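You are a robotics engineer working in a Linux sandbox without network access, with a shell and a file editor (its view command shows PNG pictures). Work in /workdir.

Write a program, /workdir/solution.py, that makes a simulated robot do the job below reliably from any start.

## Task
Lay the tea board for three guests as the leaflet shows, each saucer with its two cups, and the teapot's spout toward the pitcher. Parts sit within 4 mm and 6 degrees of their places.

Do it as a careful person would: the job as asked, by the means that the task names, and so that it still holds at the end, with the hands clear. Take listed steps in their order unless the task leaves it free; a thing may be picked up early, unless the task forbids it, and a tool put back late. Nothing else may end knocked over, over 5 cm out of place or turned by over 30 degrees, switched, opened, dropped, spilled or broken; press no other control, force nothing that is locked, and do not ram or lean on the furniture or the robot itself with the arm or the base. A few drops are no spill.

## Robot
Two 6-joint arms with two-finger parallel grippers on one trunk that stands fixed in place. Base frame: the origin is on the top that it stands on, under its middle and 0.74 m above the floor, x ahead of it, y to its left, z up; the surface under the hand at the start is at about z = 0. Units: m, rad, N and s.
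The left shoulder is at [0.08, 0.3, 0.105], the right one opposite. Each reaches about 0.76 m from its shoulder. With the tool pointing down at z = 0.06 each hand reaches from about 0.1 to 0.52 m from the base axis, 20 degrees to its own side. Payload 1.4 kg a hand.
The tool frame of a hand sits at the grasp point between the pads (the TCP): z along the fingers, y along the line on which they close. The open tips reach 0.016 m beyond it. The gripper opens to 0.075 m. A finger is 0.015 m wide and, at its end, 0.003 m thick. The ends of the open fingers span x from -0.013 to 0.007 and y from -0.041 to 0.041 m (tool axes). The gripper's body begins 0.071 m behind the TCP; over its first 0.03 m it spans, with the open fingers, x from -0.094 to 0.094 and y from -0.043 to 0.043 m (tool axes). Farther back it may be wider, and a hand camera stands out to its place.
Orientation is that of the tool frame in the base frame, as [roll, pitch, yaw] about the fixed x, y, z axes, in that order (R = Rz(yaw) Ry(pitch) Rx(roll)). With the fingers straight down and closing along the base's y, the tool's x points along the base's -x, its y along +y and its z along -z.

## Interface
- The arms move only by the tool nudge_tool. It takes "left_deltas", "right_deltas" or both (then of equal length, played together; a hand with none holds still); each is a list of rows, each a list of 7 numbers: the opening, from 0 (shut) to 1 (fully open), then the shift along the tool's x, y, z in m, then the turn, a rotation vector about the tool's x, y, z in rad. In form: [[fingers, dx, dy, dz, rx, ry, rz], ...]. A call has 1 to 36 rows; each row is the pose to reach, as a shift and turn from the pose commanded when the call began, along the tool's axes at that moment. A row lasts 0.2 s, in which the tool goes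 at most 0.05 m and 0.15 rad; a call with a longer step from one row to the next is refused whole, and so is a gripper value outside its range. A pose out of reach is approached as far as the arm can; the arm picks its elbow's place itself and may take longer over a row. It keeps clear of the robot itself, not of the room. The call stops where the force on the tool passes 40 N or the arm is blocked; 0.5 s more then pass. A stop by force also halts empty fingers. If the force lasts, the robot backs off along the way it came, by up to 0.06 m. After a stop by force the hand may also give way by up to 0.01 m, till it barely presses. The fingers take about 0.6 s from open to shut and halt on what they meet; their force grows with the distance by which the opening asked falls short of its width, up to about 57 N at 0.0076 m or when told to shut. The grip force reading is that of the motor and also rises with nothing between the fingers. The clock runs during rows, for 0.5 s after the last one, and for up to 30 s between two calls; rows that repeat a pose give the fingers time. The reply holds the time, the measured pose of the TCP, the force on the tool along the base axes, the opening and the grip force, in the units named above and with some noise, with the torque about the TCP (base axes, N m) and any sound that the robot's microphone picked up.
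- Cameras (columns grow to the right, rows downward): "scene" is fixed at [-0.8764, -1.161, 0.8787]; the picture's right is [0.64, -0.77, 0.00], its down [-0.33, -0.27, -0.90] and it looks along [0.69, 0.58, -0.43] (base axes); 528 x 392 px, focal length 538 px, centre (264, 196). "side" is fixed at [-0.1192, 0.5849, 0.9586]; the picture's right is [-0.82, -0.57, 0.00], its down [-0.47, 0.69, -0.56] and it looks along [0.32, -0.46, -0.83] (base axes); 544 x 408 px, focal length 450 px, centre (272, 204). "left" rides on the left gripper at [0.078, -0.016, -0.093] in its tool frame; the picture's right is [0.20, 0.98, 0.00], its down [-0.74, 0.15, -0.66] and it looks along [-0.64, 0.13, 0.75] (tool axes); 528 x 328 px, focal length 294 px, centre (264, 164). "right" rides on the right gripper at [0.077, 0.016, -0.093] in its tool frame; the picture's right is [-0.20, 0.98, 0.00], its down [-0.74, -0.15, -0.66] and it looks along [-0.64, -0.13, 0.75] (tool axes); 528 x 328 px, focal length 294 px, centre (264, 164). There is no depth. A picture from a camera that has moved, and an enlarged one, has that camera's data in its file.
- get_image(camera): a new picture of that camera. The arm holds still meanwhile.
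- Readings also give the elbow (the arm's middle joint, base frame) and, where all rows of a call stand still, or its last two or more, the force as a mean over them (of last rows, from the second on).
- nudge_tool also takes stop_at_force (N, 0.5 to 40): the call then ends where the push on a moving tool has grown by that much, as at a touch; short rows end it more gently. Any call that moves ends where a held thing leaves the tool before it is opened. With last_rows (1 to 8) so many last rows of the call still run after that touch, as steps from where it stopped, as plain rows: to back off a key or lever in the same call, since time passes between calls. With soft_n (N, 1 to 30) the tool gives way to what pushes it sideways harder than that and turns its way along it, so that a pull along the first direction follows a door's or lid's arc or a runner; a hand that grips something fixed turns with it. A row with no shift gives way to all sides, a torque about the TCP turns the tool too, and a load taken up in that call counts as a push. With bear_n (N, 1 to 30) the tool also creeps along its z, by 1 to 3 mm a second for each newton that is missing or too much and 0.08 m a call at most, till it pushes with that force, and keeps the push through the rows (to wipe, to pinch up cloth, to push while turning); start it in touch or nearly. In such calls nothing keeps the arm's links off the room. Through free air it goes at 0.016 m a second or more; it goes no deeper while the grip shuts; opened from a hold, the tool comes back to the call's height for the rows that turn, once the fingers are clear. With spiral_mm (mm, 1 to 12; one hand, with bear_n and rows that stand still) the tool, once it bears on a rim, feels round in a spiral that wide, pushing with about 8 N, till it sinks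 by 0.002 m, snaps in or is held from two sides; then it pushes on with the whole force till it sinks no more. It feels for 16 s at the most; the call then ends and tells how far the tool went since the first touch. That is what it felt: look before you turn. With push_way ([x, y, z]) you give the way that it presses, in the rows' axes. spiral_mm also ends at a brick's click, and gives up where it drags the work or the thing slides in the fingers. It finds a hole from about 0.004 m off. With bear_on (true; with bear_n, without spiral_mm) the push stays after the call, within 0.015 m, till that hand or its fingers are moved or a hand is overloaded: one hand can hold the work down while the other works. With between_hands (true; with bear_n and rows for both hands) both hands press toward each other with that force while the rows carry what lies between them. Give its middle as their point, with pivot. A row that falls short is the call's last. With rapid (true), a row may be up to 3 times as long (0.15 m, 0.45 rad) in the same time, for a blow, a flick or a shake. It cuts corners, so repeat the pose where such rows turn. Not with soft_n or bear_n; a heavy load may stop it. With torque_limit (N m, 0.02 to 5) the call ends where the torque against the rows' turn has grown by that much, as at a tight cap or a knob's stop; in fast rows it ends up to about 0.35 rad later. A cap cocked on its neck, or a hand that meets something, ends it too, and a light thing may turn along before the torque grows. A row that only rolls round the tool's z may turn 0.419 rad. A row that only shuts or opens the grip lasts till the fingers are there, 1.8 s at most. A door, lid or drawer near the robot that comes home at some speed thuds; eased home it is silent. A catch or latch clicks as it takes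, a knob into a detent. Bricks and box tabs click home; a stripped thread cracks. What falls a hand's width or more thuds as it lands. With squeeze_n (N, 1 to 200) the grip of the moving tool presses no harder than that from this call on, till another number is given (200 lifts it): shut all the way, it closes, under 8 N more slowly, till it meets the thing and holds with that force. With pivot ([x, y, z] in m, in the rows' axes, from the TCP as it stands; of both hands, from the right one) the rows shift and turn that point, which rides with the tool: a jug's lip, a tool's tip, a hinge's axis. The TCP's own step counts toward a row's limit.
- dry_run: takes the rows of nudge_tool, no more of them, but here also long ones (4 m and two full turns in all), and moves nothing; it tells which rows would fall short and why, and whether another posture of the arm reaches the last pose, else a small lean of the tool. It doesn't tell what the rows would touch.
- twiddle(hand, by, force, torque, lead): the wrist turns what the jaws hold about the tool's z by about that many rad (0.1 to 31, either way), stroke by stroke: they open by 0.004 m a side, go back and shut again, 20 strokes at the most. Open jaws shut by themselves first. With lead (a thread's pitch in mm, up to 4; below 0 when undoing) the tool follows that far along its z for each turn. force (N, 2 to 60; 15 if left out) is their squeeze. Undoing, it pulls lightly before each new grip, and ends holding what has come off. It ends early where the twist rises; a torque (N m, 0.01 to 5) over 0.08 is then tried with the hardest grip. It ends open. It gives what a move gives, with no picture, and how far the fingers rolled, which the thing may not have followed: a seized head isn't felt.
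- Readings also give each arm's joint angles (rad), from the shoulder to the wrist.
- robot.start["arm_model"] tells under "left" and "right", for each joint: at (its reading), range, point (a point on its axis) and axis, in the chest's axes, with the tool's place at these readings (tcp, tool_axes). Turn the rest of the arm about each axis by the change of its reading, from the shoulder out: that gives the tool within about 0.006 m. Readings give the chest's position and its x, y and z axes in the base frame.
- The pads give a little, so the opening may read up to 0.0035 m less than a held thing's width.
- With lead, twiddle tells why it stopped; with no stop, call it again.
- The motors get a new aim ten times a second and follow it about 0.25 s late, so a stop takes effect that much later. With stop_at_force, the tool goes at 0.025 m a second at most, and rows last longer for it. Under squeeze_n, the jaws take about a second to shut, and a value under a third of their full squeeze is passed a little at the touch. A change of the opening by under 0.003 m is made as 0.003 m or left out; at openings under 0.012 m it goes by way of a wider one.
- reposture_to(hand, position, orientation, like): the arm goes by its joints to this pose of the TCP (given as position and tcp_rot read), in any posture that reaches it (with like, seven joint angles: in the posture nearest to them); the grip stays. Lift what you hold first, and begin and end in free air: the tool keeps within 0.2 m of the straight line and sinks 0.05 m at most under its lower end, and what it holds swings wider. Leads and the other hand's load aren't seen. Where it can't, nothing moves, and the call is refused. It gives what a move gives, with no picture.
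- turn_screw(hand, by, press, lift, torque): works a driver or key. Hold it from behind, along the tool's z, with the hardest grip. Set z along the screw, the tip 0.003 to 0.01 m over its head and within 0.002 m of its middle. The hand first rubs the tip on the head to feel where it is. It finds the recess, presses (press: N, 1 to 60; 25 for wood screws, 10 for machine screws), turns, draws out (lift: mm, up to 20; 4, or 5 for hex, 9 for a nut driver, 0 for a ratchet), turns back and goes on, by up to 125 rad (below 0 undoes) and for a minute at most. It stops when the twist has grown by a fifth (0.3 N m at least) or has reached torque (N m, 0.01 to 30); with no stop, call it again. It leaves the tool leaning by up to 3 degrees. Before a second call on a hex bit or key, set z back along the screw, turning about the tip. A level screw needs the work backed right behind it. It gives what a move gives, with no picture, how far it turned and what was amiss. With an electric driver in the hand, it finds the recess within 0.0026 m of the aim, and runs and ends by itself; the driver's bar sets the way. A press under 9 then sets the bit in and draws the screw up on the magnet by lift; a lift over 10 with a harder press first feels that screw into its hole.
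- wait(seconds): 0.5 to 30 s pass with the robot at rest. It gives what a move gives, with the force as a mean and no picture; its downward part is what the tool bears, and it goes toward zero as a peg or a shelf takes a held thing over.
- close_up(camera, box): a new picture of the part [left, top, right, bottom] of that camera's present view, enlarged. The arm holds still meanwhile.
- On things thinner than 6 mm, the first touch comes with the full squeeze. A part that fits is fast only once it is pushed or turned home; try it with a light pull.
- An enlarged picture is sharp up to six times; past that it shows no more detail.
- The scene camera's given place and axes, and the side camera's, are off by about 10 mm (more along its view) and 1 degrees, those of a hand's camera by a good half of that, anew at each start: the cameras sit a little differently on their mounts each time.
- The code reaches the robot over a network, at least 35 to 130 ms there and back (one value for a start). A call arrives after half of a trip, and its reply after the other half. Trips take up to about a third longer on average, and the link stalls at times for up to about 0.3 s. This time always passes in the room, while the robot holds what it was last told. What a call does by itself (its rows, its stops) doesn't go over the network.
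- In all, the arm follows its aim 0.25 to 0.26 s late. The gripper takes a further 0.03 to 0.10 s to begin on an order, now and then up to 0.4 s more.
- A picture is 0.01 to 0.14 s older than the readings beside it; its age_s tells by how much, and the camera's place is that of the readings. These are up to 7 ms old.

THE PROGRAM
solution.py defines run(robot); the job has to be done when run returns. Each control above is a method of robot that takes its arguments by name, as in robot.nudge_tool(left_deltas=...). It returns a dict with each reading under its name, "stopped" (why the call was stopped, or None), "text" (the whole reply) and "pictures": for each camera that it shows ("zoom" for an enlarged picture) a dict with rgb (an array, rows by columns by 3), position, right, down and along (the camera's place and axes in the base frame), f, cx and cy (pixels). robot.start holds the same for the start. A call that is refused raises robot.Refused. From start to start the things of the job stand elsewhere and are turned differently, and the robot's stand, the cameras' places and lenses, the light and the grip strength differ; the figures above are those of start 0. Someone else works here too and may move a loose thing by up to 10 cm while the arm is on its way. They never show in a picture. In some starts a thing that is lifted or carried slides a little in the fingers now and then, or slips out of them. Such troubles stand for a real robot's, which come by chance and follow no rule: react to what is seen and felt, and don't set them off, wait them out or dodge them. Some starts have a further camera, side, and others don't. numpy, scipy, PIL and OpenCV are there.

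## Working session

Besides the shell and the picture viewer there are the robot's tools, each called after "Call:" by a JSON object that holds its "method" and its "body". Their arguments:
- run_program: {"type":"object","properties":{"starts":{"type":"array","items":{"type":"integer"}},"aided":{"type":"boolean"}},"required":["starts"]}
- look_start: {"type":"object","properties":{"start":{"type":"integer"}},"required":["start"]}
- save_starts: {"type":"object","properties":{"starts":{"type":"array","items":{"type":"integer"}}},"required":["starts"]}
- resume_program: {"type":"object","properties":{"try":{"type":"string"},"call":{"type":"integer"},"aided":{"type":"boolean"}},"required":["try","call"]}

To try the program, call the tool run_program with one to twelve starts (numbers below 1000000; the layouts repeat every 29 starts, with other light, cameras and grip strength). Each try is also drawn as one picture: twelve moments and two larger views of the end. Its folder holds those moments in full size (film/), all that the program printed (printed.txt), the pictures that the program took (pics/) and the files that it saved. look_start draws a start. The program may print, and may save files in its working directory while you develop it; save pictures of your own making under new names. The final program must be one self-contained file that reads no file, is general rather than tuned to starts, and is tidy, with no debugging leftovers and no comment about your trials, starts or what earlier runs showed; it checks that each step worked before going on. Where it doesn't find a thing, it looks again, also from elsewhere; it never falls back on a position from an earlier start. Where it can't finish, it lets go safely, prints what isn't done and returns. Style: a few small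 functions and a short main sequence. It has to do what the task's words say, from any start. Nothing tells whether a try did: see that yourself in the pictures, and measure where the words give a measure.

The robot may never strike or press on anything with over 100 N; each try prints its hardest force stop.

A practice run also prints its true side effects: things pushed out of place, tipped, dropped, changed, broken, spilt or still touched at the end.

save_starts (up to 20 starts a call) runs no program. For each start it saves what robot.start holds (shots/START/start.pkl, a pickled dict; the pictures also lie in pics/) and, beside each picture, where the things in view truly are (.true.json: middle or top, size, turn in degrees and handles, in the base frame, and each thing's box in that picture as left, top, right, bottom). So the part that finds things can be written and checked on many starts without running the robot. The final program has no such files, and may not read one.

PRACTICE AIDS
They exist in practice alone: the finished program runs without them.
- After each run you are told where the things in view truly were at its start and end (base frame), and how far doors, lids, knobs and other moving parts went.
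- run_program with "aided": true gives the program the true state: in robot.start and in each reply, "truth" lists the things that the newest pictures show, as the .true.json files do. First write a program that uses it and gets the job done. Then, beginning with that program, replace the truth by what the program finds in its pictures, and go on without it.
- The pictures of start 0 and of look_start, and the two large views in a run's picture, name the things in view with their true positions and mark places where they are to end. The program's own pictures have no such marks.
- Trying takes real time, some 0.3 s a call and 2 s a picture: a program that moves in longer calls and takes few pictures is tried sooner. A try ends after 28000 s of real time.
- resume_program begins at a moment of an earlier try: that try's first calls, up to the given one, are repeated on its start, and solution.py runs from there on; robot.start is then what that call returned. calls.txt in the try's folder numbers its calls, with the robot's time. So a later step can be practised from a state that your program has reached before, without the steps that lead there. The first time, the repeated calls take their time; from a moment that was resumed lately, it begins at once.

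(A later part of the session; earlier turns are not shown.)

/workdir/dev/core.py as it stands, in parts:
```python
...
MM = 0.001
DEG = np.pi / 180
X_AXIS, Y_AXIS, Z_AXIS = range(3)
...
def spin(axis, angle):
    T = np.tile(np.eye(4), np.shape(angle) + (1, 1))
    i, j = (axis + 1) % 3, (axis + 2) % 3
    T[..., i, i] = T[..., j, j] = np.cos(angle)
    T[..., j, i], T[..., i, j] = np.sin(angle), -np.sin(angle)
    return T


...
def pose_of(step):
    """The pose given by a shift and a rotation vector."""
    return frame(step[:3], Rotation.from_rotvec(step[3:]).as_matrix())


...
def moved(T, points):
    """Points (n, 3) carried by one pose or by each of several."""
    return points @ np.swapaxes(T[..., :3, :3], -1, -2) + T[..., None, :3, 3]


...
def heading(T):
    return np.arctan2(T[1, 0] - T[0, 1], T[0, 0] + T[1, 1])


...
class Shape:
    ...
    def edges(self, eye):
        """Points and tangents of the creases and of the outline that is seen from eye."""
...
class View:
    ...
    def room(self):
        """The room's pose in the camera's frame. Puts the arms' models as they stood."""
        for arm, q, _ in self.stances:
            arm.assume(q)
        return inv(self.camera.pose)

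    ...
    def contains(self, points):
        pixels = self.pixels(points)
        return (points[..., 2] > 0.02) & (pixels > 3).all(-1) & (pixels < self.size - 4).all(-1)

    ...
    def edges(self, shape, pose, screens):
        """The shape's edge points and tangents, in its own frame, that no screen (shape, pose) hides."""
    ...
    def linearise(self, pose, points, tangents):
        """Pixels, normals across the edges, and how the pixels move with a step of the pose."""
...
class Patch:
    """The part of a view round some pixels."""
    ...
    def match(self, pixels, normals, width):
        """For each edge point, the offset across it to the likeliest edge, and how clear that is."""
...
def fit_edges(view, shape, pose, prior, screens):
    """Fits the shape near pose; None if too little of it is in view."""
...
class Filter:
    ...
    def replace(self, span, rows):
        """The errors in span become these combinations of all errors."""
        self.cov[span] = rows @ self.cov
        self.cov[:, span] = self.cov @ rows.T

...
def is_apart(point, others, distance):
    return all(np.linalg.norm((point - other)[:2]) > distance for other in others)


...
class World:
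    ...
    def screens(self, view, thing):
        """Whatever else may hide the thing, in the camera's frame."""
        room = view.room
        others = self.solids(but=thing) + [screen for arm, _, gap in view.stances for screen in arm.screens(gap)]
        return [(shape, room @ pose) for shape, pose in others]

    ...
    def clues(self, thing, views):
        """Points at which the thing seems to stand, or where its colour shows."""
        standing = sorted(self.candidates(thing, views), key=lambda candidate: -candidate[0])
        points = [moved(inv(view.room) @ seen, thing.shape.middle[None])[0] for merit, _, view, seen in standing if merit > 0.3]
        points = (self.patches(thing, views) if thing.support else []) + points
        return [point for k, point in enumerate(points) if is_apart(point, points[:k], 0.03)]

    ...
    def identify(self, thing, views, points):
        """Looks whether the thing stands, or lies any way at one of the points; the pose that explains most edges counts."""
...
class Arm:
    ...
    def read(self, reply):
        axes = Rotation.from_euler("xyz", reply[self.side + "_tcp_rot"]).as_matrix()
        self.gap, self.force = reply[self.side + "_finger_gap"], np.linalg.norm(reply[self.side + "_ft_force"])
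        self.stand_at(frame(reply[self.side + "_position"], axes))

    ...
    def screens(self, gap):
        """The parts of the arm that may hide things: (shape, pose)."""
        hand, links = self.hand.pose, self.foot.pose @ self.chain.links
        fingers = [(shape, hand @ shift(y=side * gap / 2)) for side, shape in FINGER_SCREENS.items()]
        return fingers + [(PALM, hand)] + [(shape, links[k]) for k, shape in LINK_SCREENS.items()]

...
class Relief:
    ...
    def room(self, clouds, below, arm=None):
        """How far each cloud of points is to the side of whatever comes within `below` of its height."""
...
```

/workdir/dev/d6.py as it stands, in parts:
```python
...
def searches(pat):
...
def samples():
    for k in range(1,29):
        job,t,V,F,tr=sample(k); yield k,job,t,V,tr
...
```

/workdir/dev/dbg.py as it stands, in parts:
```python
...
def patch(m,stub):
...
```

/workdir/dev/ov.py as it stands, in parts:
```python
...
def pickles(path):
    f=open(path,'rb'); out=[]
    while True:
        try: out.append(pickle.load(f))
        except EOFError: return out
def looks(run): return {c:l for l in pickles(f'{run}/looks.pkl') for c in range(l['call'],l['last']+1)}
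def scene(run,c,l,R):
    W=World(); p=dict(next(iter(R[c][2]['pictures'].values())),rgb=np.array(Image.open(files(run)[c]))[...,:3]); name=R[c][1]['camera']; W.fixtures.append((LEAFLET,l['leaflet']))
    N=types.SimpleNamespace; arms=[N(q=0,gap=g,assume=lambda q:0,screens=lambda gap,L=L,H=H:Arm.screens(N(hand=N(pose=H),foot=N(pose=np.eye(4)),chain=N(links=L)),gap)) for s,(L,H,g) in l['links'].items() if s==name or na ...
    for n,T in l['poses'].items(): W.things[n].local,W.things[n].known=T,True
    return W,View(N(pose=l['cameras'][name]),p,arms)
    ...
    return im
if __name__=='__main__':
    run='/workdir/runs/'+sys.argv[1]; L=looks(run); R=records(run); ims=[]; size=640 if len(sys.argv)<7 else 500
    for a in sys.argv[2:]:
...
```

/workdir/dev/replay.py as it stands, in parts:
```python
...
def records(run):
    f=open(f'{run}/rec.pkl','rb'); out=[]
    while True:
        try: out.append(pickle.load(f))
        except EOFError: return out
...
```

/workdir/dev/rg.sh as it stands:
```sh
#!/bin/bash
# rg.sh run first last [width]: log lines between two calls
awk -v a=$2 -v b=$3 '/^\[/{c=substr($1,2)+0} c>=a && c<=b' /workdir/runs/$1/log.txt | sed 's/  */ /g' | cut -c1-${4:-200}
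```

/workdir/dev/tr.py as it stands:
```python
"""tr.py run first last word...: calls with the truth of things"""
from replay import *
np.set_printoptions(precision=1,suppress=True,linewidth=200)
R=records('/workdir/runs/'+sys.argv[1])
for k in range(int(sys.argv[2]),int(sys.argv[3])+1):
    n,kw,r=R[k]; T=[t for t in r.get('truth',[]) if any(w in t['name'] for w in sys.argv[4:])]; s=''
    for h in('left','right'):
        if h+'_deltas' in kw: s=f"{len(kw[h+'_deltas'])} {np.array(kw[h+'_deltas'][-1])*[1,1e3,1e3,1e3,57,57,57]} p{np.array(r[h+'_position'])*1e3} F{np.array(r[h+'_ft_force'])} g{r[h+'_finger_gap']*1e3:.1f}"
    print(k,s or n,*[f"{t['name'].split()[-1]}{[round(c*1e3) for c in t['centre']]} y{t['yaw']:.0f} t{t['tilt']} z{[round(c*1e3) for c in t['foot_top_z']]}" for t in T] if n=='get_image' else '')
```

```bash
cd /workdir/dev; export OMP_NUM_THREADS=1 OPENBLAS_NUM_THREADS=1; cat > t17.py <<'E'
from ov import *
import glob,os,core,time
core.note=lambda *a:0
np.set_printoptions(precision=0,suppress=True,linewidth=200)
D=np.arange(-30,31,3)*DEG
def lip_scores(W,v,t):
    pose=v.room@t.pose; screens=W.screens(v,t)
    fit=fit_edges(v,t.shape,pose,np.diag(np.r_[[0.7*MM]*3,[0.7*DEG]*2,0.01*DEG]**2),screens)
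    if not fit: return None
    pose=pose@pose_of(fit.step); out=[]; patch=None
    for d in D:
        turned=pose@spin(Z_AXIS,d); p,tg=v.edges(t.shape,turned,screens); q=moved(spin(Z_AXIS,d),p)
        k=(np.abs(np.arctan2(q[:,1],q[:,0]))<1.0)&(q[:,2]>0.055)
        if k.sum()<6: return None
        px,n,_=v.linearise(turned,p[k],tg[k]); patch=patch or Patch(v,px,25)
        off,clear=patch.match(px,n,1.2); out.append((np.mean(np.minimum(2*clear,1)*np.exp(-(off/1.0)**2)),k.sum()))
    out=np.array(out); return out[:,0]*out[:,1].mean()
if __name__=='__main__':
  for run in sorted(glob.glob('/workdir/runs/'+sys.argv[1])):
    if not os.path.exists(run+'/looks.pkl'): continue
    R=records(run); LL=pickles(run+'/looks.pkl'); res=[]
    ks=[k for k,l in enumerate(LL) if l['load']=='pitcher']
    if not ks: continue
    for l in LL[ks[0]-2:ks[0]]+LL[max(ks[-1]-2,ks[0]):ks[-1]+2]:
        tr=[t for c in range(l['call'],l['last']+1) for t in R[c][2].get('truth',[]) if 'pitcher' in t['name']]
        if not tr or 'pitcher' not in l['poses']: continue
        S=np.zeros(len(D))
        for c in range(l['call'],l['last']+1):
            W,v=scene(run,c,l,R); s=lip_scores(W,v,W.things['pitcher'])
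            if s is not None: S+=s
        err=(tr[0]['yaw']+180-heading(l['poses']['pitcher'])/DEG+180)%360-180
        if S.any():
            b=S.argmax(); res.append(f"{'H' if l['load'] else '-'}{l['last']-l['call']+1} {err:+.0f}/{D[b]/DEG:+.0f} {S[b]:.0f},{S[np.abs(D-D[b])>7*DEG].max():.0f}")
        else: res.append('none')
    print(run[14:].replace('_start',':'),*res,sep=' | ',flush=True)
E
(python t17.py '03[01]_start*' > o1.txt 2>&1 &); python t17.py '03[34]_start*' > o2.txt 2>&1; sleep 8; cat o1.txt o2.txt
```

```text
030:0 | -1 -2/+0 32,26 | -1 -1/+0 34,25 | H3 +0/+0 50,46 | H3 +1/+0 54,46 | H3 +1/+0 57,48 | -3 -0/+0 94,67
030:10 | -1 +1/+0 34,24 | -1 +0/+0 34,24 | H3 -0/+0 103,74 | H3 +0/+0 103,72 | H3 +0/+0 102,76 | -3 +0/+0 99,71
030:1028 | none | none | H3 -0/+0 44,38 | H3 +0/+0 48,40 | H3 -0/+0 54,46 | -3 -0/+0 76,58
030:1030 | -1 +3/+0 26,25 | -1 +2/+0 31,25 | H3 +1/+0 56,45 | H3 +1/+0 64,54 | H3 +0/+0 60,51 | -3 +1/+0 94,73
030:1031 | -1 +0/+0 37,26 | -1 +1/+0 38,29 | H3 +0/+0 26,25 | H3 -0/+3 26,23 | H3 -0/+0 27,23 | -3 +0/+0 83,61
030:1032 | -1 -2/+6 22,21 | -1 -2/+12 20,20 | H3 -1/+0 67,55 | H3 -1/+0 62,49 | H3 -1/+0 61,50 | -3 -1/+0 92,65
030:12 | -1 +0/+0 36,25 | -1 +0/+0 36,24 | H3 +1/+0 102,70 | H3 +0/+0 101,71 | H3 +1/+0 101,71 | -3 +1/+0 108,72
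030:6 | -1 +149/-18 9,9 | -1 +149/-3 7,6 | H3 -1/+0 62,41 | H3 +0/+0 71,50 | H3 -0/+0 71,51 | -3 +0/+0 87,63
030:8 | -1 -1/+0 31,22 | -1 -0/+0 30,23 | H3 +1/+0 55,46 | H3 +1/+0 55,42 | H3 +0/+0 57,44 | -3 +0/+0 106,72
031:19 | -1 -0/+0 27,20 | -1 -0/+3 24,22 | H3 +1/+0 53,45 | H3 +1/+0 57,45 | H3 +0/+0 50,40 | -3 +0/+0 50,43
031:2 | -1 +1/+0 27,20 | -1 -0/+0 28,21 | H3 +0/+0 61,47 | H3 -0/+0 62,50 | H3 +0/+0 60,45 | -3 +1/+0 70,55
031:20 | -1 -2/-3 34,24 | -1 -1/+0 34,24 | H3 -1/+0 40,33 | H3 -1/+0 46,37 | H3 -0/+0 41,35 | -3 +0/+0 99,69
031:21 | -1 -1/+0 24,20 | -1 -0/+0 28,23 | H3 -0/+0 87,69 | H3 -0/+0 81,66 | H3 -0/+0 80,63 | -3 -0/+0 90,68
031:4 | none | none | H3 -1/+0 65,52 | H3 -1/+0 58,47 | H3 +0/+0 60,48 | -3 -0/+0 62,53
031:5 | -1 +2/+0 18,17 | -1 +3/-15 20,20 | H3 +2/+0 21,18 | H3 +1/+3 21,18 | H3 +1/+0 23,17 | -3 +0/+0 84,61
031:7 | -1 -0/+0 32,26 | -1 -0/+0 33,25 | H3 -0/+0 73,58 | H3 +0/+0 69,55 | H3 +0/+0 71,57 | -3 -0/+0 95,70
031:9 | -1 -1/-3 23,23 | -1 -1/+0 28,26 | H3 -1/+0 48,38 | H3 -0/+0 49,38 | H3 +0/+0 45,36 | -3 +1/+0 101,72
033:11 | -1 -5/-27 6,4 | none | H3 +1/+0 46,39 | H3 +0/+0 47,39 | H3 +0/+0 47,39 | -3 -0/+0 94,68
033:20 | -1 +1/+0 33,24 | -1 +1/+0 34,22 | H3 +0/+0 102,76 | H3 +0/+0 104,74 | H3 -0/+0 99,72 | -3 +0/+0 95,69
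033:22 | -1 +0/+0 30,24 | -1 +0/+0 30,23 | H3 -0/+0 54,46 | H3 +0/+0 55,45 | H3 +0/+0 59,45 | -3 -1/+0 69,48
033:23 | -1 -0/+3 22,22 | -1 -0/-9 19,19 | H3 +0/+0 62,47 | H3 +0/+0 60,48 | H3 -0/+0 61,48 | -3 -0/+0 78,61
033:24 | -1 +0/+0 33,25 | -1 +0/+0 37,28 | H3 -0/+0 79,58 | H3 -0/+0 77,56 | H3 -1/+0 78,57 | -3 -0/+0 101,74
033:25 | -1 -0/+0 31,24 | -1 -0/+0 30,25 | H3 -1/+0 35,30 | H3 +0/+0 44,33 | H3 -0/+0 43,35 | -3 +0/+0 66,50
033:27 | -1 +0/+0 21,18 | -1 +0/+3 21,19 | H3 +0/+0 67,54 | H3 +1/+0 70,54 | H3 -0/+0 72,58 | -3 -0/+0 94,76
033:28 | -1 +0/+0 29,20 | -1 +0/+0 32,20 | H3 +1/+0 28,21 | H3 +1/+0 28,19 | H3 +1/+0 28,20 | -3 +1/-3 27,21
034:1034 | -1 -0/+0 28,21 | -1 -0/+0 31,23 | H3 -0/+0 39,32 | H3 +0/+0 40,35 | H3 +0/+0 39,32 | -3 +0/+0 65,46
034:1036 | -1 -1/+3 21,18 | -1 -0/-30 23,22 | H3 -1/-3 51,42 | H3 -1/+0 54,43 | H3 -1/+0 56,45 | -3 -1/+0 80,57
034:1038 | -1 -1/+0 26,21 | -1 -1/+0 26,21 | H3 -1/+0 72,59 | H3 -1/+0 74,58 | H3 -1/+0 76,60 | -3 -0/+0 95,74
034:1040 | -1 +3/+6 24,18 | -1 +2/+3 28,20 | H3 +1/+0 26,23 | H3 +1/+0 29,23 | H3 +1/+3 26,21 | -3 +1/+0 48,40
034:1044 | -1 -2/+0 33,24 | -1 -1/+0 26,24 | H3 -0/+0 78,51 | H3 -0/+0 76,49 | H3 -1/+0 76,50 | -3 -1/+0 75,53
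034:1046 | -1 +1/+0 21,18 | -1 +1/+9 20,20 | H3 +0/+0 16,15 | H3 +0/+3 21,20 | H3 +0/+0 22,19 | -3 +0/+0 29,20
034:1049 | none | none | H3 +0/+0 63,46 | H3 +0/+0 56,40 | H3 -0/+0 49,39 | -3 -1/+0 45,37
034:18 | -1 -0/+0 30,23 | -1 -1/+0 34,24 | H3 +1/+0 30,28 | H3 +1/+0 34,29 | H3 +1/+0 37,30 | -3 +2/+0 34,28
034:26 | -1 +7/+0 22,19 | -1 +11/-6 20,19 | H3 +11/+15 53,49 | H3 +10/+9 54,47 | H3 +11/+9 54,46 | -3 +10/+12 55,50
```

```bash
cd /workdir/dev; grep -n "scoop\|INSPECT" ../runs/034_start1049/log.txt | grep -v "  see" | cut -c1-200;  python ov.py 034_start1049 1212:scoop 1212r:scoop 1214:scoop 1214r:scoop
```

```text
167:[394 686s] PLAN scoop 1.8 left tilt -25 65 at [496.  101.    5.5] 
171:[403 707s] INJECT drop scoop over [419.9 247.1 172.3]
173:[404 708s] SEARCH scoop
175:[411 725s] seated? scoop True 77/0.66/0.00 81/0.62/0.24 68/0.47/0.00
177:[417 739s] seated? scoop False 232/0.41/0.13
178:[417 739s] find scoop 0.22 False False [550.8 147.4   6.7]
179:[417 739s] find scoop 0.18 False False [474.6 172.7   6.3]
180:[417 739s] find scoop 0.09 False False [544.7 159.2   6.6]
182:[417 739s] FOUND scoop [485.9 174.3  29.2] 86 fallen truth ([0.496, 0.183, 0.026], 105)
183:[417 739s] RIGHT scoop 86 [485.9 174.3  29.2] none
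192:[434 790s] RIGHT scoop 86 [486.5 174.1  27. ] none
200:[449 816s] RIGHT scoop 86 [485.9 173.8  27.4] none
208:[465 848s] RIGHT scoop 86 [486.4 173.3  26.9] none
216:[481 877s] RIGHT scoop 86 [486.9 173.4  26.7] none
225:[496 903s] RIGHT scoop 86 [486.8 173.6  26.8] none
233:[512 924s] RIGHT scoop 86 [486.7 173.6  26.7] none
234:[512 924s] RIGHT scoop 86 [486.7 173.6  26.7] none
235:[512 924s] TROUBLE no hand can take the scoop
236:[512 924s] SEARCH scoop
237:[519 943s] find scoop 0.34 False False [552.5 148.6   6.1]
238:[519 943s] find scoop 0.33 False False [586.4 139.9   6.2]
239:[519 943s] find scoop 0.24 False False [589.5 140.2   5.9]
241:[519 943s] FOUND scoop [488.6 173.6  28.6] 85 fallen truth ([0.496, 0.183, 0.026], 105)
242:[519 943s] RIGHT scoop 85 [488.6 173.6  28.6] 5.4 left w12 5 > 56 up 34 [ 408.6 -232.6]
248:[535 993s] find scoop 0.61 False False [ 406.5 -245.3    6.2]
249:[535 993s] find scoop 0.08 True False [ 773.6 -319.     5.2]
250:[535 993s] TROUBLE the scoop is not where it was
345:[757 1272s] PLAN scoop 3.4 right tilt 10 10 at [ 407.6 -245.4    6.2] ('spot', array([157.9,   6.9]))
351:[773 1300s] ASIDE scoop 
352:[773 1300s] PLAN scoop 2.0 left tilt -35 55 at [158.6   7.    6. ] 
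363:[807 1345s] PLACED scoop [ 0.1 -0.1 -0.2 -0.3  0.   1. ]
547:[1214 1988s] INSPECT pan:.++.++..++ grate:++++++++++ teapot:++++++++++ infuser:++++.+++++ lid:++++.+++++ pitcher:.+++++++++ strainer:.+++++++++ block:+++++++++. scoop:++.+..+++. brush:++++..+++. g
```

View /workdir/dev/a.png

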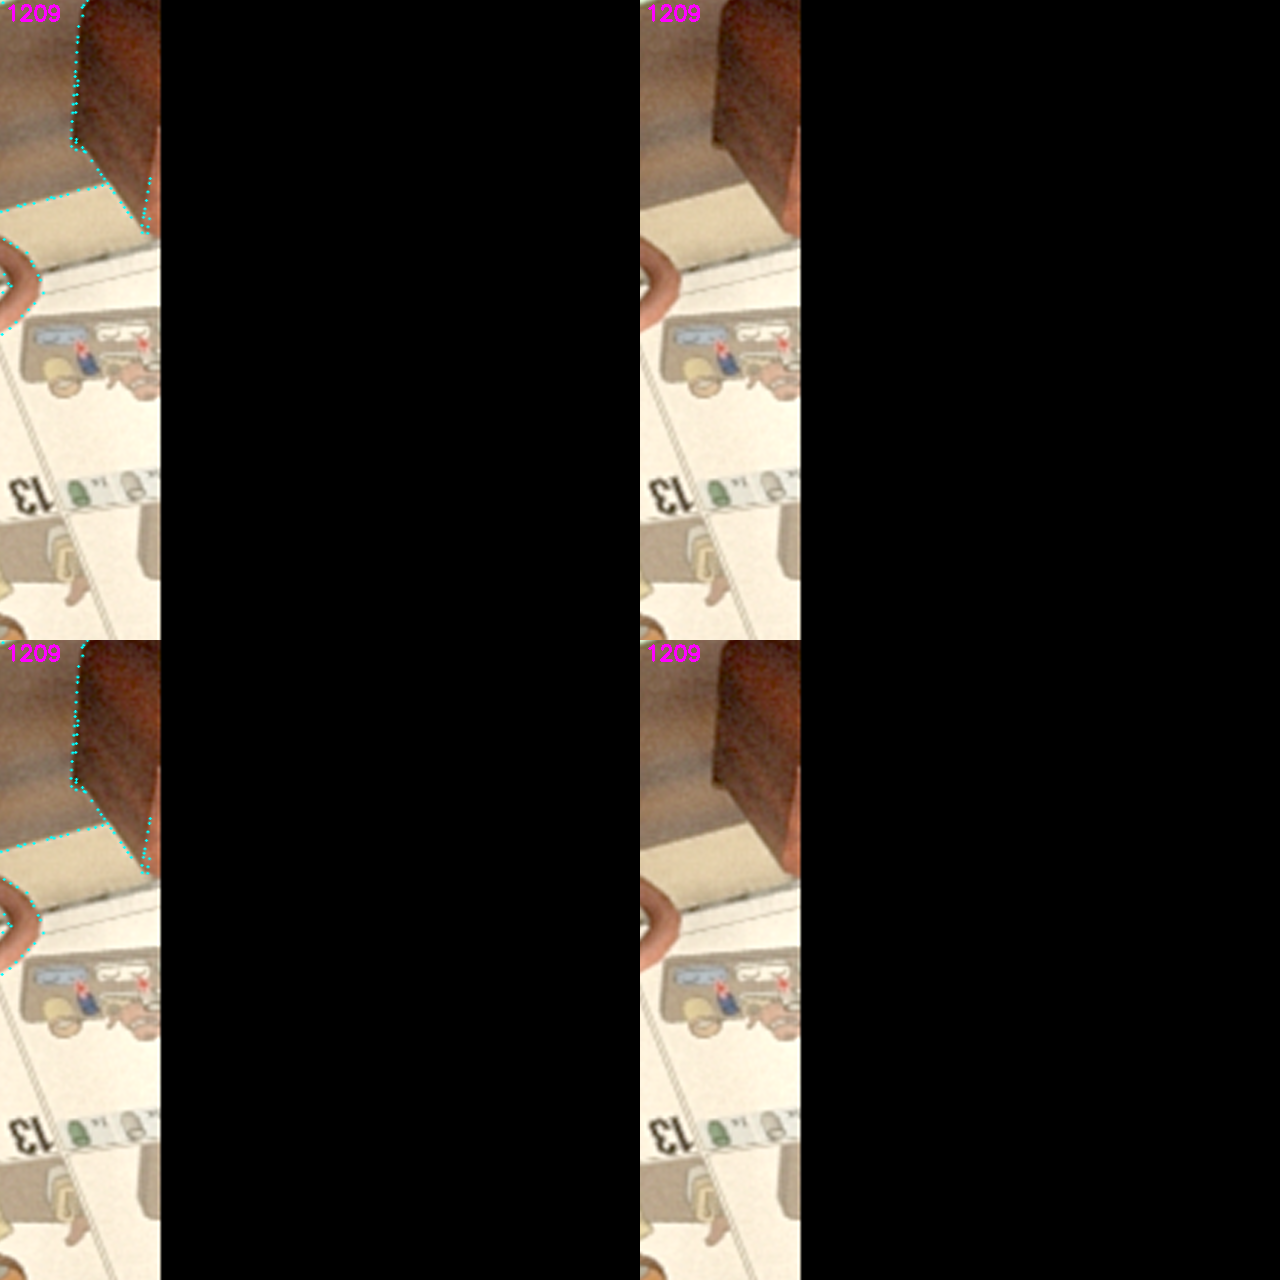

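```bash
cd /workdir/dev; ./rg.sh 034_start1049 757 807 250; python tr.py 034_start1049 757 807 scoop | grep get_image;  python ov.py 034_start1049 775:scoop 778:scoop 805:scoop 806:scoop 806r:scoop 807r:scoop
```

```text
[757 1272s] PLACED block [ 0.3 -0.1 -0.5 -0.1 0.2 -0.3]
[757 1272s] PLAN scoop 3.4 right tilt 10 10 at [ 407.6 -245.4 6.2] ('spot', array([157.9, 6.9]))
 see board:96=92 scoop:177=56 brush:93=85
 see scoop:211=56 brush:76=79
[764 1287s] grasp [-0.1 -0.5 0.5 0.1 -0. 0.1]
 see board:494=80 scoop:138=72 pan:54=86 grate:144=89
 see board:575=89 teapot:61=94 scoop:192=53 pan:60=84 grate:183=86 gs:47=80
[773 1300s] ASIDE scoop 
[773 1300s] PLAN scoop 2.0 left tilt -35 55 at [158.6 7. 6. ] 
 see board:417=98 scoop:132=73
 see board:274=93 scoop:243=69
[782 1320s] grasp [ 1.1 -0.2 0.5 0.2 -0.3 0.3]
 see board:0/689/32=-/90/100 teapot:83/112/0=76/88/- scoop:93/252/111=77/54/79 grate:0/211/0=-/79/- block:104/228/261=85/88/93 infuser:38/26/0=78/82/- lid:36/23/101=83/83/84
 see board:0/701/51=-/90/99 teapot:77/106/21=87/77/91 scoop:94/202/116=82/60/79 grate:0/197/0=-/77/- block:131/236/254=84/87/94 infuser:28/0/21=77/-/94 lid:23/0/117=73/-/83
[795 1336s] lower [ 0.4 -0.3 42.6 -0.1 0.3 0. ] F [-1.8 -0.9 -1.9] gap 11.4
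[797 1339s] circle 2.2 [0.5 0.2 0.4] [ 0.6 0.3 0.5 0.3 -0.1 -0.7] F [2.5 0. 0.8]
 see board:50/932/218=88/91/96 teapot:108/51/94=78/79/95 scoop:48/179/72=78/62/84 grate:127/175/0=83/81/- block:198/237/249=85/85/90 infuser:25/0/83=70/-/73
[802 1341s] down [ 0.1 1.1 -1.7 0.3 0.1 -0.1] F [ 1.6 -0.4 1.3] gap 11.4
 see board:21/981/289=100/90/91 teapot:110/143/122=85/73/95 scoop:199/198/268=58/62/62 grate:0/199/48=-/81/93 block:158/226/248=84/87/93 infuser:53/67/69=67/59/80 lid:90/115/141=91/78/87
[807 1345s] PLACED scoop [ 0.1 -0.1 -0.2 -0.3 0. 1. ]
[807 1345s] PLAN brush 3.5 right tilt 25 25 at [491.5 22.1 5.5] ('spot', array([ 347.3, -185.6]))
 see board:269=91 teapot:32=80 grate:82=74 brush:133=80 pitcher:91=93 strainer:115=91
 see board:235=95 pan:22=92 grate:85=81 brush:156=81 pitcher:59=84
760 get_image scoop[484, -220, 10] y12 t87 z[-5, 24]
763 get_image scoop[484, -220, 10] y12 t87 z[-5, 24]
768 get_image scoop[189, 80, 34] y67 t87 z[20, 49]
773 get_image scoop[191, 81, 10] y71 t87 z[-5, 24]
776 get_image scoop[191, 81, 10] y71 t87 z[-5, 24]
779 get_image scoop[191, 81, 10] y71 t87 z[-5, 24]
786 get_image scoop[431, 239, 146] y0 t2 z[76, 215]
790 get_image scoop[438, 241, 140] y-1 t1 z[70, 209]
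800 get_image scoop[437, 241, 114] y-2 t2 z[45, 183]
805 get_image scoop[435, 240, 93] y0 t0 z[24, 162]
```

View /workdir/dev/a.png

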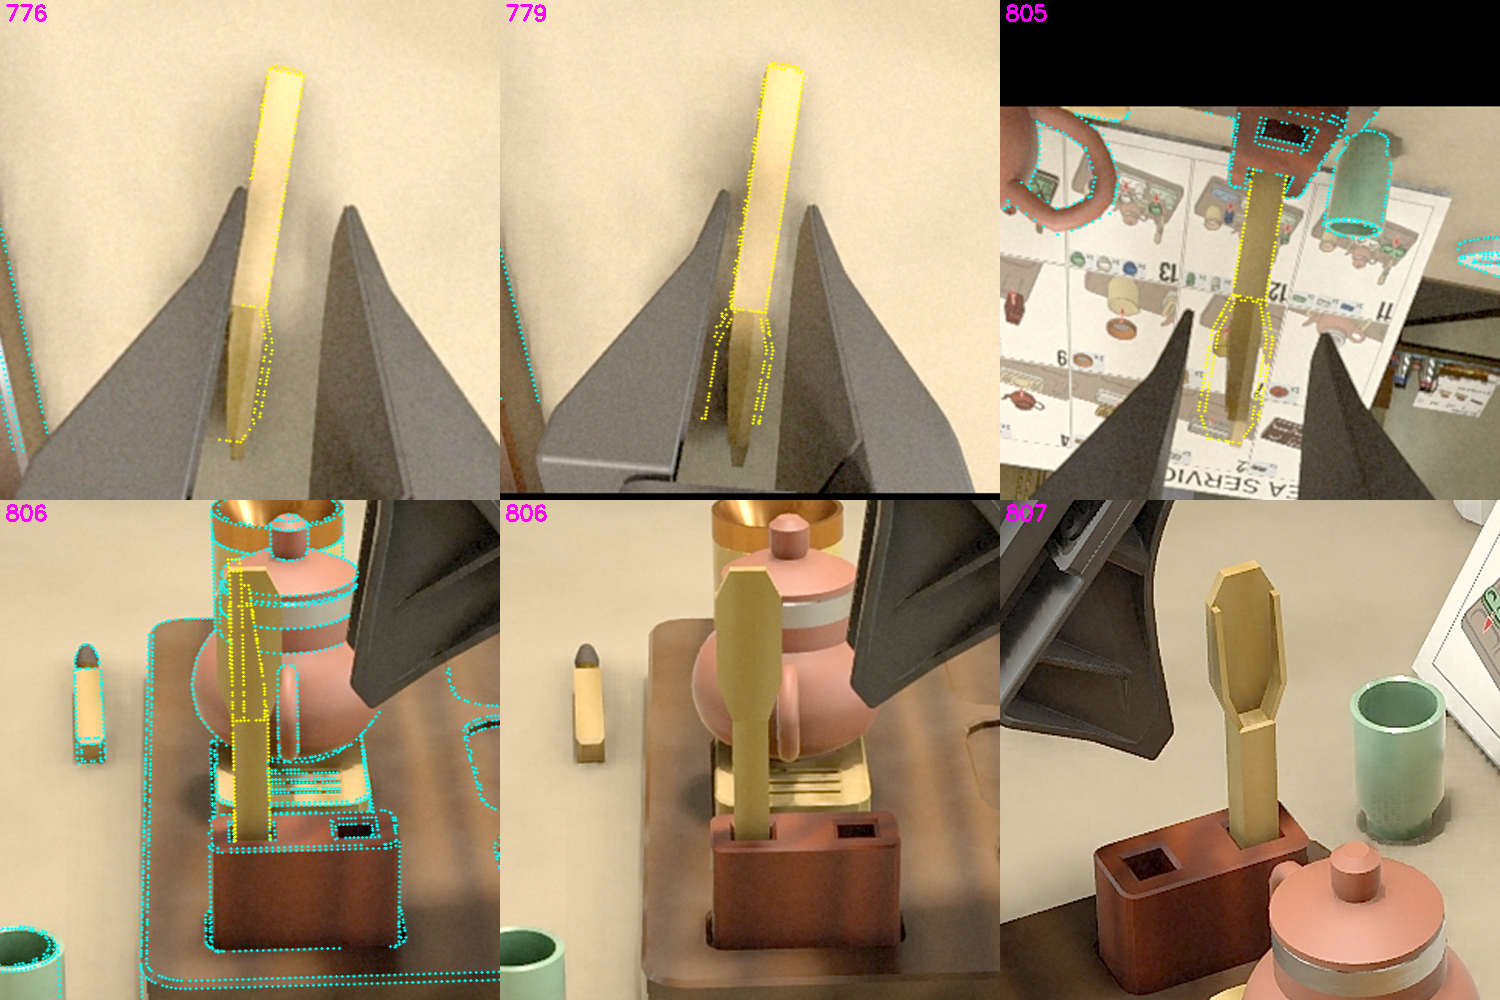

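```bash
cd /workdir/runs; f() { grep "INJECT d\|TROUBLE\|END\|INSPECT\|LOST\|blocked\|DRAG\|CRASH\|FOUND\|seated\|ASIDE\|RIGHT\|PUT" $1/log.txt | sed 's/  */ /g' | cut -c1-150; }; f 034_start1034 | awk '{c=substr($1,2)+0} c>700' | head -40; echo; f 034_start1044 | awk '{c=substr($1,2)+0} c>300' | head -48
```

```text
[724 1126s] INJECT drop green tasting cup over [303.9 144.3 140.9]
[725 1127s] TROUBLE injected drop
[732 1148s] seated? green tasting cup False 131/0.53/0.98 153/0.53/0.86 80/0.60/0.52
[732 1148s] FOUND green tasting cup [310. 196.3 33.4] 107 fallen truth ([0.314, 0.161, 0.053], 49)
[732 1148s] RIGHT green tasting cup 107 [310. 196.3 33.4] none
[748 1178s] ASIDE green aroma cup 
[748 1178s] RIGHT green tasting cup 107 [310. 196.3 33.4] none
[750 1184s] TROUBLE the green tasting cup is not where it was
[756 1196s] seated? green tasting cup False 148/0.50/0.92 143/0.48/0.98 112/0.50/0.54
[856 1486s] seated? green tasting cup True 171/0.54/0.75 83/0.46/0.94
[980 1829s] NOT FOUND green tasting cup [390. 320. 14.8] 0 table truth ([0.314, 0.161, 0.053], 49)
[981 1834s] END real 2638 cpu 352 rss 352

[341 486s] ASIDE pitcher 
[412 577s] ASIDE block 
[421 590s] INJECT drop block [ 300.5 -249.8 74.7]
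[422 591s] TROUBLE injected drop
[429 611s] FOUND block [ 359. -292.5 13.3] 89 fallen truth ([0.358, -0.295, 0.015], 90)
[429 611s] RIGHT block 89 [ 359. -292.5 13.3] 2.1 right w66 39 > 50 up 0 [ 324.9 -244.3]
[443 654s] ASIDE block 
[450 669s] FOUND block [ 325.5 -241.7 25. ] 0 table truth ([0.325, -0.244, 0.025], 180)
[507 770s] blocked [ 3.6 -2. 18.3 -1.4 -2.2 -0.4] F [ 0.7 -0.2 0.4] gap 11.3
[524 786s] blocked [ 4.4 -2.9 20.4 -1. -2.4 -0.5] F [-1.5 1.5 -0.2] gap 11.3
[538 800s] blocked [ 4.6 -0.5 18.9 -1.7 -1.4 0.5] F [-0.6 0.9 -1.8] gap 11.3
[551 813s] blocked [ 0.7 -2.2 19.2 0.1 -1. 0.1] F [ 1.3 -0.9 -2.9] gap 11.3
[566 827s] blocked [ 5.1 -2.3 18.2 -1.3 -2.3 -0.1] F [-1.4 1.8 -1.2] gap 11.3
[579 840s] blocked [ 0.6 0.9 19.1 -0.9 -1.4 -0.1] F [ 1. -0.2 1.6] gap 11.3
[580 842s] TROUBLE the scoop does not go into its seat
[587 853s] ASIDE scoop 
[614 884s] blocked [ 3. -2.1 18.1 -0.9 -2. 0.3] F [-0.4 0.5 0.4] gap 11.3
[630 899s] blocked [ 5.3 -2.2 19.8 -0.9 -2.2 0.1] F [-2. 2.5 -0.8] gap 11.3
[644 913s] blocked [ 5. 0.2 19. -0.9 -1.9 0.2] F [-2.8 2.6 -1.2] gap 11.3
[657 927s] blocked [ 0.9 -4.3 18.4 -0.8 -1.8 -0.1] F [-0.8 0.9 -0.7] gap 11.3
[672 942s] blocked [ 4.2 -2.9 18.3 -0.2 -1.9 -0.1] F [-2.4 1.6 -1.1] gap 11.3
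[686 956s] blocked [ 1.7 0.8 19. -0.7 -1.4 0. ] F [ 1.4 -1.8 0.1] gap 11.3
[687 958s] TROUBLE the scoop does not go into its seat
[694 971s] ASIDE scoop 
[720 1003s] blocked [ 2.9 -0.6 19.2 -1. -1.7 -0.3] F [-1.3 0.9 -2. ] gap 11.3
[737 1019s] blocked [ 5.5 -1.1 20.7 -0.6 -2.7 0.3] F [ 1.6 -0.7 1.3] gap 11.3
[751 1033s] blocked [ 4.9 -0.5 19.7 -1.5 -1.7 -0.4] F [ 2.1 -1.3 -1. ] gap 11.3
[765 1046s] blocked [ 0.6 -3.5 18.2 -0.8 -2. 0.4] F [ 0.4 0.4 -1.3] gap 11.3
[780 1061s] blocked [ 6.2 -3. 18.4 -1. -2. -0.1] F [-1.8 0.8 -1.5] gap 11.3
[793 1074s] blocked [-0. -0.5 18.6 -1. -1.7 0.1] F [ 0.5 0. -1.2] gap 11.3
[794 1075s] TROUBLE the scoop does not go into its seat
[801 1087s] ASIDE scoop 
[825 1114s] blocked [ 3.7 -2. 19.5 -1.4 -1.8 -0.3] F [-1.6 2.3 -0.8] gap 11.3
[838 1127s] blocked [ 1.3 -1. 19.1 -0.5 -0.8 -0.1] F [ 0.3 -0.8 0.7] gap 11.3
[856 1143s] blocked [ 3.6 1.1 18.1 -1.1 -1.9 0.4] F [ 2.2 -1.6 -0.5] gap 11.3
[869 1156s] blocked [-0.9 -4. 20.5 -0.5 -1.1 -0.1] F [ 0.1 0.4 -1. ] gap 11.3
[885 1172s] blocked [ 4.6 -3.9 20.5 -1.3 -2.1 -0.4] F [ 1. -1.1 -0.7] gap 11.3
[899 1185s] blocked [ 1.5 1.6 19.2 -0.7 -1.5 0.7] F [-1. 1.2 -1.8] gap 11.3
[900 1187s] TROUBLE the scoop does not go into its seat
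[907 1198s] ASIDE scoop 
[922 1219s] ASIDE scoop 
[949 1260s] blocked [ 2.7 -0.5 18.8 1.2 -1.6 -0.6] F [-0.1 0.8 -0.1] gap 11.3
[967 1278s] blocked [ 1.7 1.6 18. 0.7 -2.1 -1. ] F [1.9 4.4 1.9] gap 11.3
[982 1292s] blocked [ 4.8 1.3 18.8 0.8 -2. -0.8] F [-1.5 -3.3 -0.5] gap 11.3
[995 1305s] blocked [ 0.3 -1.1 19.4 0.7 -0.7 -0.6] F [ 0.1 -1.8 -1.1] gap 11.3
[1010 1319s] blocked [ 4.4 -0.7 17.9 0.9 -1.9 -1.1] F [-0.5 -0.5 -0.1] gap 11.3
[1026 1335s] blocked [-0. 4.1 21.9 1. -1.6 -0.7] F [-2.5 -5.1 -1.2] gap 11.3
[1027 1336s] TROUBLE the scoop does not go into its seat
```

```bash
cd /workdir/runs; f() { grep "INJECT d\|TROUBLE\|END\|INSPECT\|LOST\|blocked\|DRAG\|CRASH\|FOUND\|RIGHT\|PUT" $1/log.txt | sed 's/  */ /g' | cut -c1-130; }; f 034_start1046 | head -70
```

```text
[145 220s] INJECT drop infuser over [402.4 46.6 168.1]
[146 221s] TROUBLE injected drop
[570 1356s] FOUND infuser [203.5 104.9 23. ] 82 fallen truth ([0.208, 0.106, 0.024], 83)
[570 1356s] RIGHT infuser 82 [203.5 104.9 23. ] 2.7 right w52 32 > 50 up 0 [ 389.5 -145.6]
[593 1407s] FOUND infuser [ 389.7 -143.7 24. ] 0 table truth ([0.393, -0.14, 0.024], 0)
[633 1473s] INJECT drop lid [ 384.7 -171.7 67.4]
[634 1474s] TROUBLE injected drop
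[640 1488s] FOUND lid [ 369. -210.6 15.9] 0 table truth ([0.373, -0.206, 0.016], 0)
[686 1538s] TROUBLE the pitcher has slid too far in the fingers
[695 1555s] TROUBLE the pitcher has to be taken in another way
[768 1648s] INJECT drop block [334.3 338.2 66.4]
[769 1650s] TROUBLE injected drop
[776 1669s] FOUND block [352.6 370.3 13.4] 88 fallen truth ([0.355, 0.373, 0.015], 90)
[776 1669s] RIGHT block 88 [352.6 370.3 13.4] 6.2 left w66 28 > 28 up 88 [ 356.1 -185.7]
[799 1731s] FOUND block [ 352.1 -163.6 13. ] 90 fallen truth ([0.357, -0.16, 0.015], 90)
[799 1731s] RIGHT block 90 [ 352.1 -163.6 13. ] 2.2 right w66 40 > 50 up 0 [ 410.4 -329.8]
[822 1794s] FOUND block [ 410.7 -329.1 25. ] 0 table truth ([0.415, -0.325, 0.025], 0)
[948 1989s] PUT brush [ 0.3 0.1 -0.2 0.1 0. -3.6]
[1015 2067s] INJECT drop white saucer over [311.1 131.9 116.2]
[1016 2068s] TROUBLE injected drop
[1023 2084s] FOUND white saucer [327. 93.1 34.5] 1 seat truth ([0.332, 0.096, 0.034], 0)
[1090 2170s] INJECT drop green aroma cup [405.2 343.2 68.9]
[1091 2171s] TROUBLE injected drop
[1097 2184s] FOUND green aroma cup [461.3 302.7 13.2] 85 fallen truth ([0.464, 0.307, 0.015], 89)
[1097 2184s] RIGHT green aroma cup 85 [461.3 302.7 13.2] none
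[1106 2203s] TROUBLE the fingers missed the scoop
[1112 2218s] FOUND scoop [433.2 236.3 93. ] 90 seat truth ([0.436, 0.239, 0.093], 0)
[1112 2218s] RIGHT green aroma cup 85 [461.2 302.7 13.2] none
[1129 2250s] RIGHT green aroma cup 85 [461.5 302.6 13.2] 9.4 left w50 21 > 21 up 85 [ 243.6 -159.2]
[1131 2256s] TROUBLE the green aroma cup has to be taken in another way
[1131 2256s] RIGHT green aroma cup 86 [462.1 302.2 13.7] 9.5 left w31 44 > 44 up 86 [ 243.5 -159.2]
[1133 2261s] TROUBLE the green aroma cup has to be taken in another way
[1133 2261s] RIGHT green aroma cup 87 [462.6 302.8 13.5] 8.1 left w50 9 > 9 up 87 [145.9 -58.4]
[1135 2266s] TROUBLE the green aroma cup has to be taken in another way
[1135 2266s] RIGHT green aroma cup 91 [460.5 302. 16.8] none
[1149 2290s] RIGHT green aroma cup 91 [461. 302.8 16.4] 7.5 left w50 28 > 28 up 91 [ 409.3 -130.3]
[1174 2340s] FOUND green aroma cup [ 390.2 -145.9 12.6] 91 fallen truth ([0.394, -0.142, 0.015], 89)
[1174 2340s] RIGHT green aroma cup 91 [ 390.2 -145.9 12.6] 2.3 right w31 41 > 50 up 0 [ 352.1 -161. ]
[1194 2378s] FOUND green aroma cup [ 351.9 -158.4 23.1] 1 fallen truth ([0.356, -0.156, 0.025], 0)
[1358 2604s] END real 3667 cpu 554 rss 343
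```

```bash
cd /workdir/dev; export OMP_NUM_THREADS=1 OPENBLAS_NUM_THREADS=1; ./rg.sh 034_start1044 422 470 330 | grep -v STOP | head -30; ./rg.sh 034_start1034 725 760 400 | grep -v STOP | head -22
```

```text
[422 591s] TROUBLE injected drop
[422 591s] SEARCH block
[429 611s] find block 0.21 False False [ 356.2 -279.1 -1.8]
[429 611s] find block 0.08 False False [ 363.3 -304.1 -3.5]
 see f90:0.90*339 f89:0.84*394 f89:0.84*399 f89:0.89*341 f90:0.90*330
[429 611s] FOUND block [ 359. -292.5 13.3] 89 fallen truth ([0.358, -0.295, 0.015], 90)
[429 611s] RIGHT block 89 [ 359. -292.5 13.3] 2.1 right w66 39 > 50 up 0 [ 324.9 -244.3]
 see board:71=99 block:317=76
 see block:387=74
[434 639s] grasp [-0.5 0.3 0.4 -0.1 0.1 -0.1]
 see board:345=94 block:376=54
 see board:358=89 block:302=54
[443 654s] ASIDE block 
[443 654s] SEARCH block
[450 669s] find block 0.78 False False [ 325.2 -242.9 -1.2]
[450 669s] find block 0.78 True True [ 325.5 -240.6 -1.2]
 see S0:0.78*624 f180:0.92*345 f91:0.52*357 f88:0.59*330 f0:0.78*624 f180:0.92*346 f0:0.77*628 f180:0.92*347 f83:0.52*352 f1:0.78*620
[450 669s] FOUND block [ 325.5 -241.7 25. ] 0 table truth ([0.325, -0.244, 0.025], 180)
[450 669s] PLAN block 1.7 right tilt 50 50 at [ 325.5 -241.7 -0. ] 
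 see board:135=97 pitcher:52=94 block:159=77 strainer:51=98
 see board:151=94 pitcher:45=93 block:155=85 strainer:32=91
[455 697s] grasp [-0.7 -0.8 0.3 0. -0.1 0.1]
 see board:173/380/752=89/94/88 teapot:157/0/0=91/-/- pan:84/0/0=94/-/- grate:296/0/0=78/-/- block:118/0/66=90/-/87 infuser:61/0/0=90/-/- lid:109/0/0=90/-/-
 see board:190/438/693=93/91/88 teapot:150/0/0=90/-/- pan:74/0/0=94/-/- grate:255/0/0=89/-/- block:120/0/57=93/-/88 infuser:62/0/0=88/-/- lid:78/0/0=88/-/-
[470 719s] lower [ 0.4 0.8 14.6 0.1 -0.2 0. ] F [-1.6 -4.7 -2.1] gap 28.9
[725 1127s] TROUBLE injected drop
[725 1127s] SEARCH green tasting cup
 see board:583=83 board:623=83 board:693=90 !gtc:131/159/83=53/48/43
[732 1148s] seated? green tasting cup False 131/0.53/0.98 153/0.53/0.86 80/0.60/0.52
 see f107:0.61*163 f85:0.59*113 f76:0.57*163 f162:0.60*140 f128:0.61*87 f96:0.53*154 f137:0.66*70 f137:0.55*150 f78:0.56*189
[732 1148s] FOUND green tasting cup [310. 196.3 33.4] 107 fallen truth ([0.314, 0.161, 0.053], 49)
[732 1148s] RIGHT green tasting cup 107 [310. 196.3 33.4] none
[732 1148s] PLAN green aroma cup 1.9 left tilt 10 10 at [311.3 236.1 31. ] ('spot', array([190.3, 290.5]))
 see board:786=93 teapot:133=94 gs:246=85 !gtc:57=49 gac:133=78
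 see board:768=91 teapot:134=94 gs:267=87 !gtc:56=44 gac:173=75
[739 1165s] grasp [ 0.1 0.4 -0. 0.1 0.1 0.1]
 see board:321=84 gs:168=83 wtc:134=90 gac:169=70
 see board:339=88 brush:41=95 gs:173=83 !gtc:49=23 wtc:80=93 gac:138=83
[748 1178s] ASIDE green aroma cup 
[748 1178s] RIGHT green tasting cup 107 [310. 196.3 33.4] none
[748 1178s] PLAN green saucer 2.0 left tilt 25 25 at [311.7 209.9 21.5] ('spot', array([169.7, 136.5]))
 see board:481=89 teapot:61=79 scoop:225=92 brush:134=94 gs:300=86 block:205=97 !gtc:107=45
[750 1184s] TROUBLE the green tasting cup is not where it was
[750 1184s] SEARCH green tasting cup
 see board:674=82 board:519=88 board:551=89 !gtc:148/143/112=50/48/50
[756 1196s] seated? green tasting cup False 148/0.50/0.92 143/0.48/0.98 112/0.50/0.54
 see f135:0.51*138 f174:0.59*106 f154:0.64*100 f172:0.65*61 f130:0.53*114
```

```bash
cd /workdir/dev; export OMP_NUM_THREADS=1 OPENBLAS_NUM_THREADS=1; python ov.py 034_start1034 728:green_saucer 730:green_saucer 732:green_saucer 752r:green_saucer 754r:green_saucer 756r:green_saucer
```

```text
(no output)
```

View /workdir/dev/a.png

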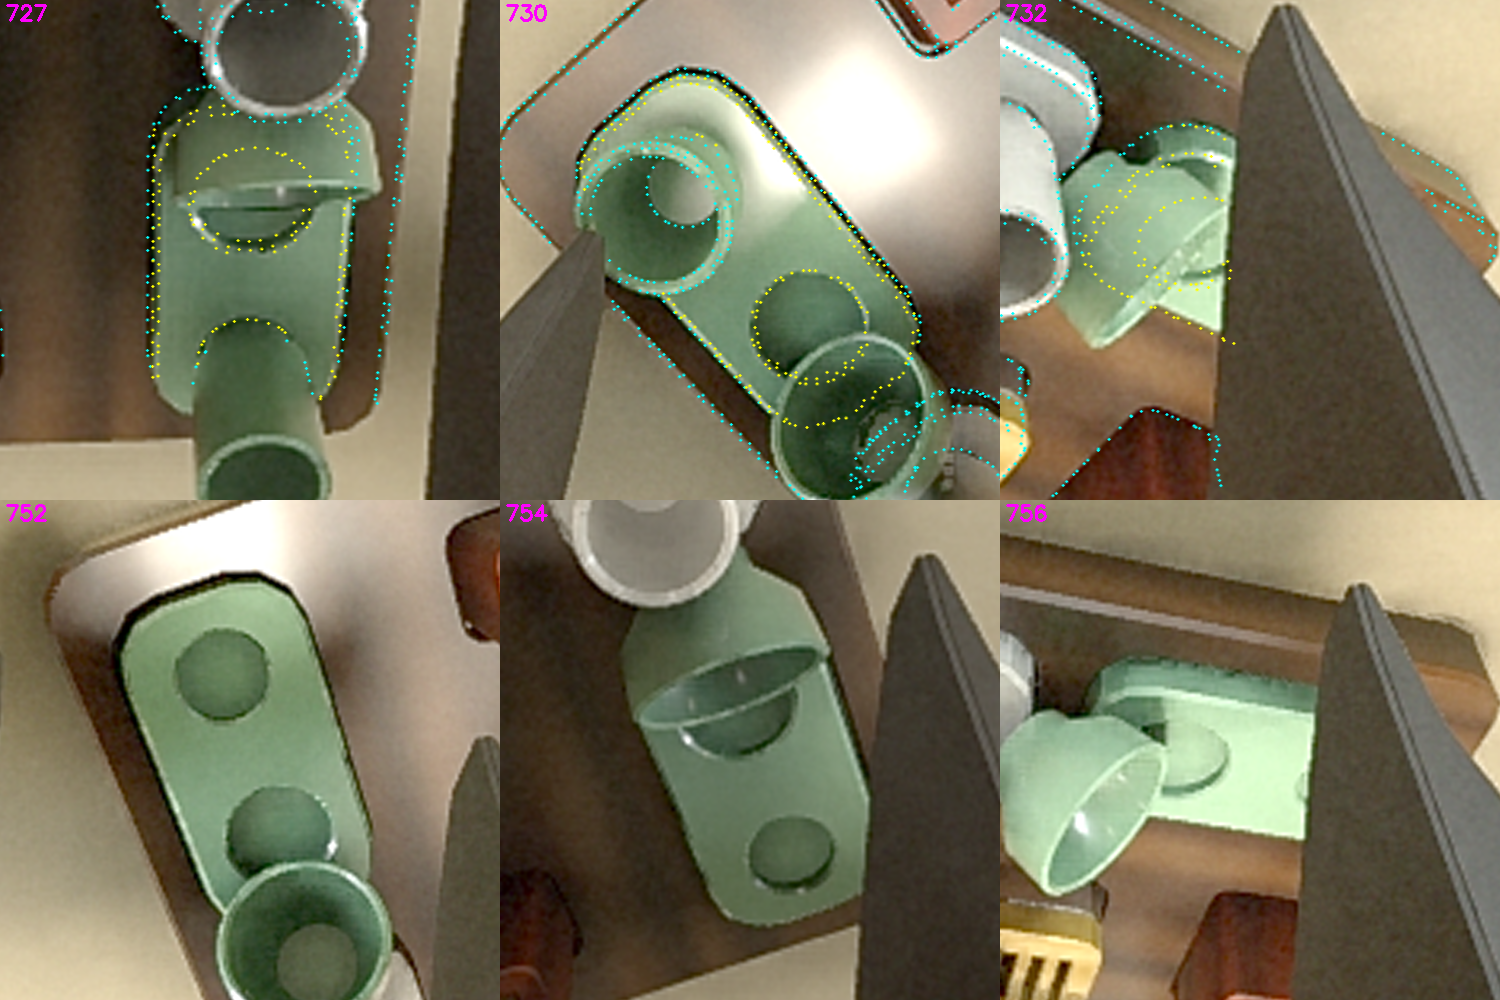

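```bash
cd /workdir/dev; export OMP_NUM_THREADS=1 OPENBLAS_NUM_THREADS=1; python - <<'E'
s=open('d6.py').read()
s=s[:s.index("if __name__")]+'''def cases():
    import itertools
    return itertools.chain(samples(),searches('03*'))
if __name__=='__main__':
  core.note=note
  part,parts=map(int,sys.argv[1].split('/')); only=sys.argv[2:]
  for n,(k,job,t,V,tr) in enumerate(cases()):
    if n%parts!=part or only and str(k) not in only: continue
    W=job.world; c=np.array(tr['centre']); t0=time.process_time(); L=[]
    if sum(v.contains(moved(v.room,c[None])).all() for v in V)<2 or c[2]<0: continue
    C=W.clues(t,V); near=[p for p in C if not is_apart(p,[c],0.08)]
    if near: W.identify(t,V,near)
    best={}
    for e,n in sorted(L,reverse=True): best.setdefault(n[0]+str(round(int(n[1:])/30)),f'{n}:{e}')
    tilt=np.arccos(t.pose[2,2].clip(-1,1))/DEG; err=np.linalg.norm(t.middle-c)*1e3
    good=t.known and err<16 and abs(tilt-tr['tilt'])<14
    print('ok ' if good else 'BAD',k,t.name,'truth',tr['tilt'],len(V),'clues',len(C),[np.round((p-c)*1e3).astype(int).tolist() for p in near],t.known and ('f' if t.fallen else 'S')+f'{tilt:.0f} {err:.0f}mm |',*list(best.values())[:3],f'{time.process_time()-t0:.0f}s',flush=True)
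'''
open('d6.py','w').write(s)
E
(timeout 570 python d6.py 0/2 > o1.txt 2>&1 &); timeout 570 python d6.py 1/2 > o2.txt 2>&1; sleep 5; cat o1.txt o2.txt | grep -c ^ok; cat o1.txt o2.txt | grep -v ^ok | cut -c1-200; pgrep -f d6.py
```

```text
79
BAD 3 infuser truth 83 3 clues 2 [[13, 1, 17]] f82 21mm | f82:70 S0:0 f124:-62 7s
BAD 1036:143 infuser truth 0 2 clues 0 [] False 0s
BAD rt25:657 green tasting cup truth 0 3 clues 1 [[-16, -1, 7]] S0 16mm | S0:159 1s
BAD 1034:725 green tasting cup truth 49 3 clues 1 [[-4, 40, -22]] f161 32mm | f161:31 f106:31 f76:27 4s
```

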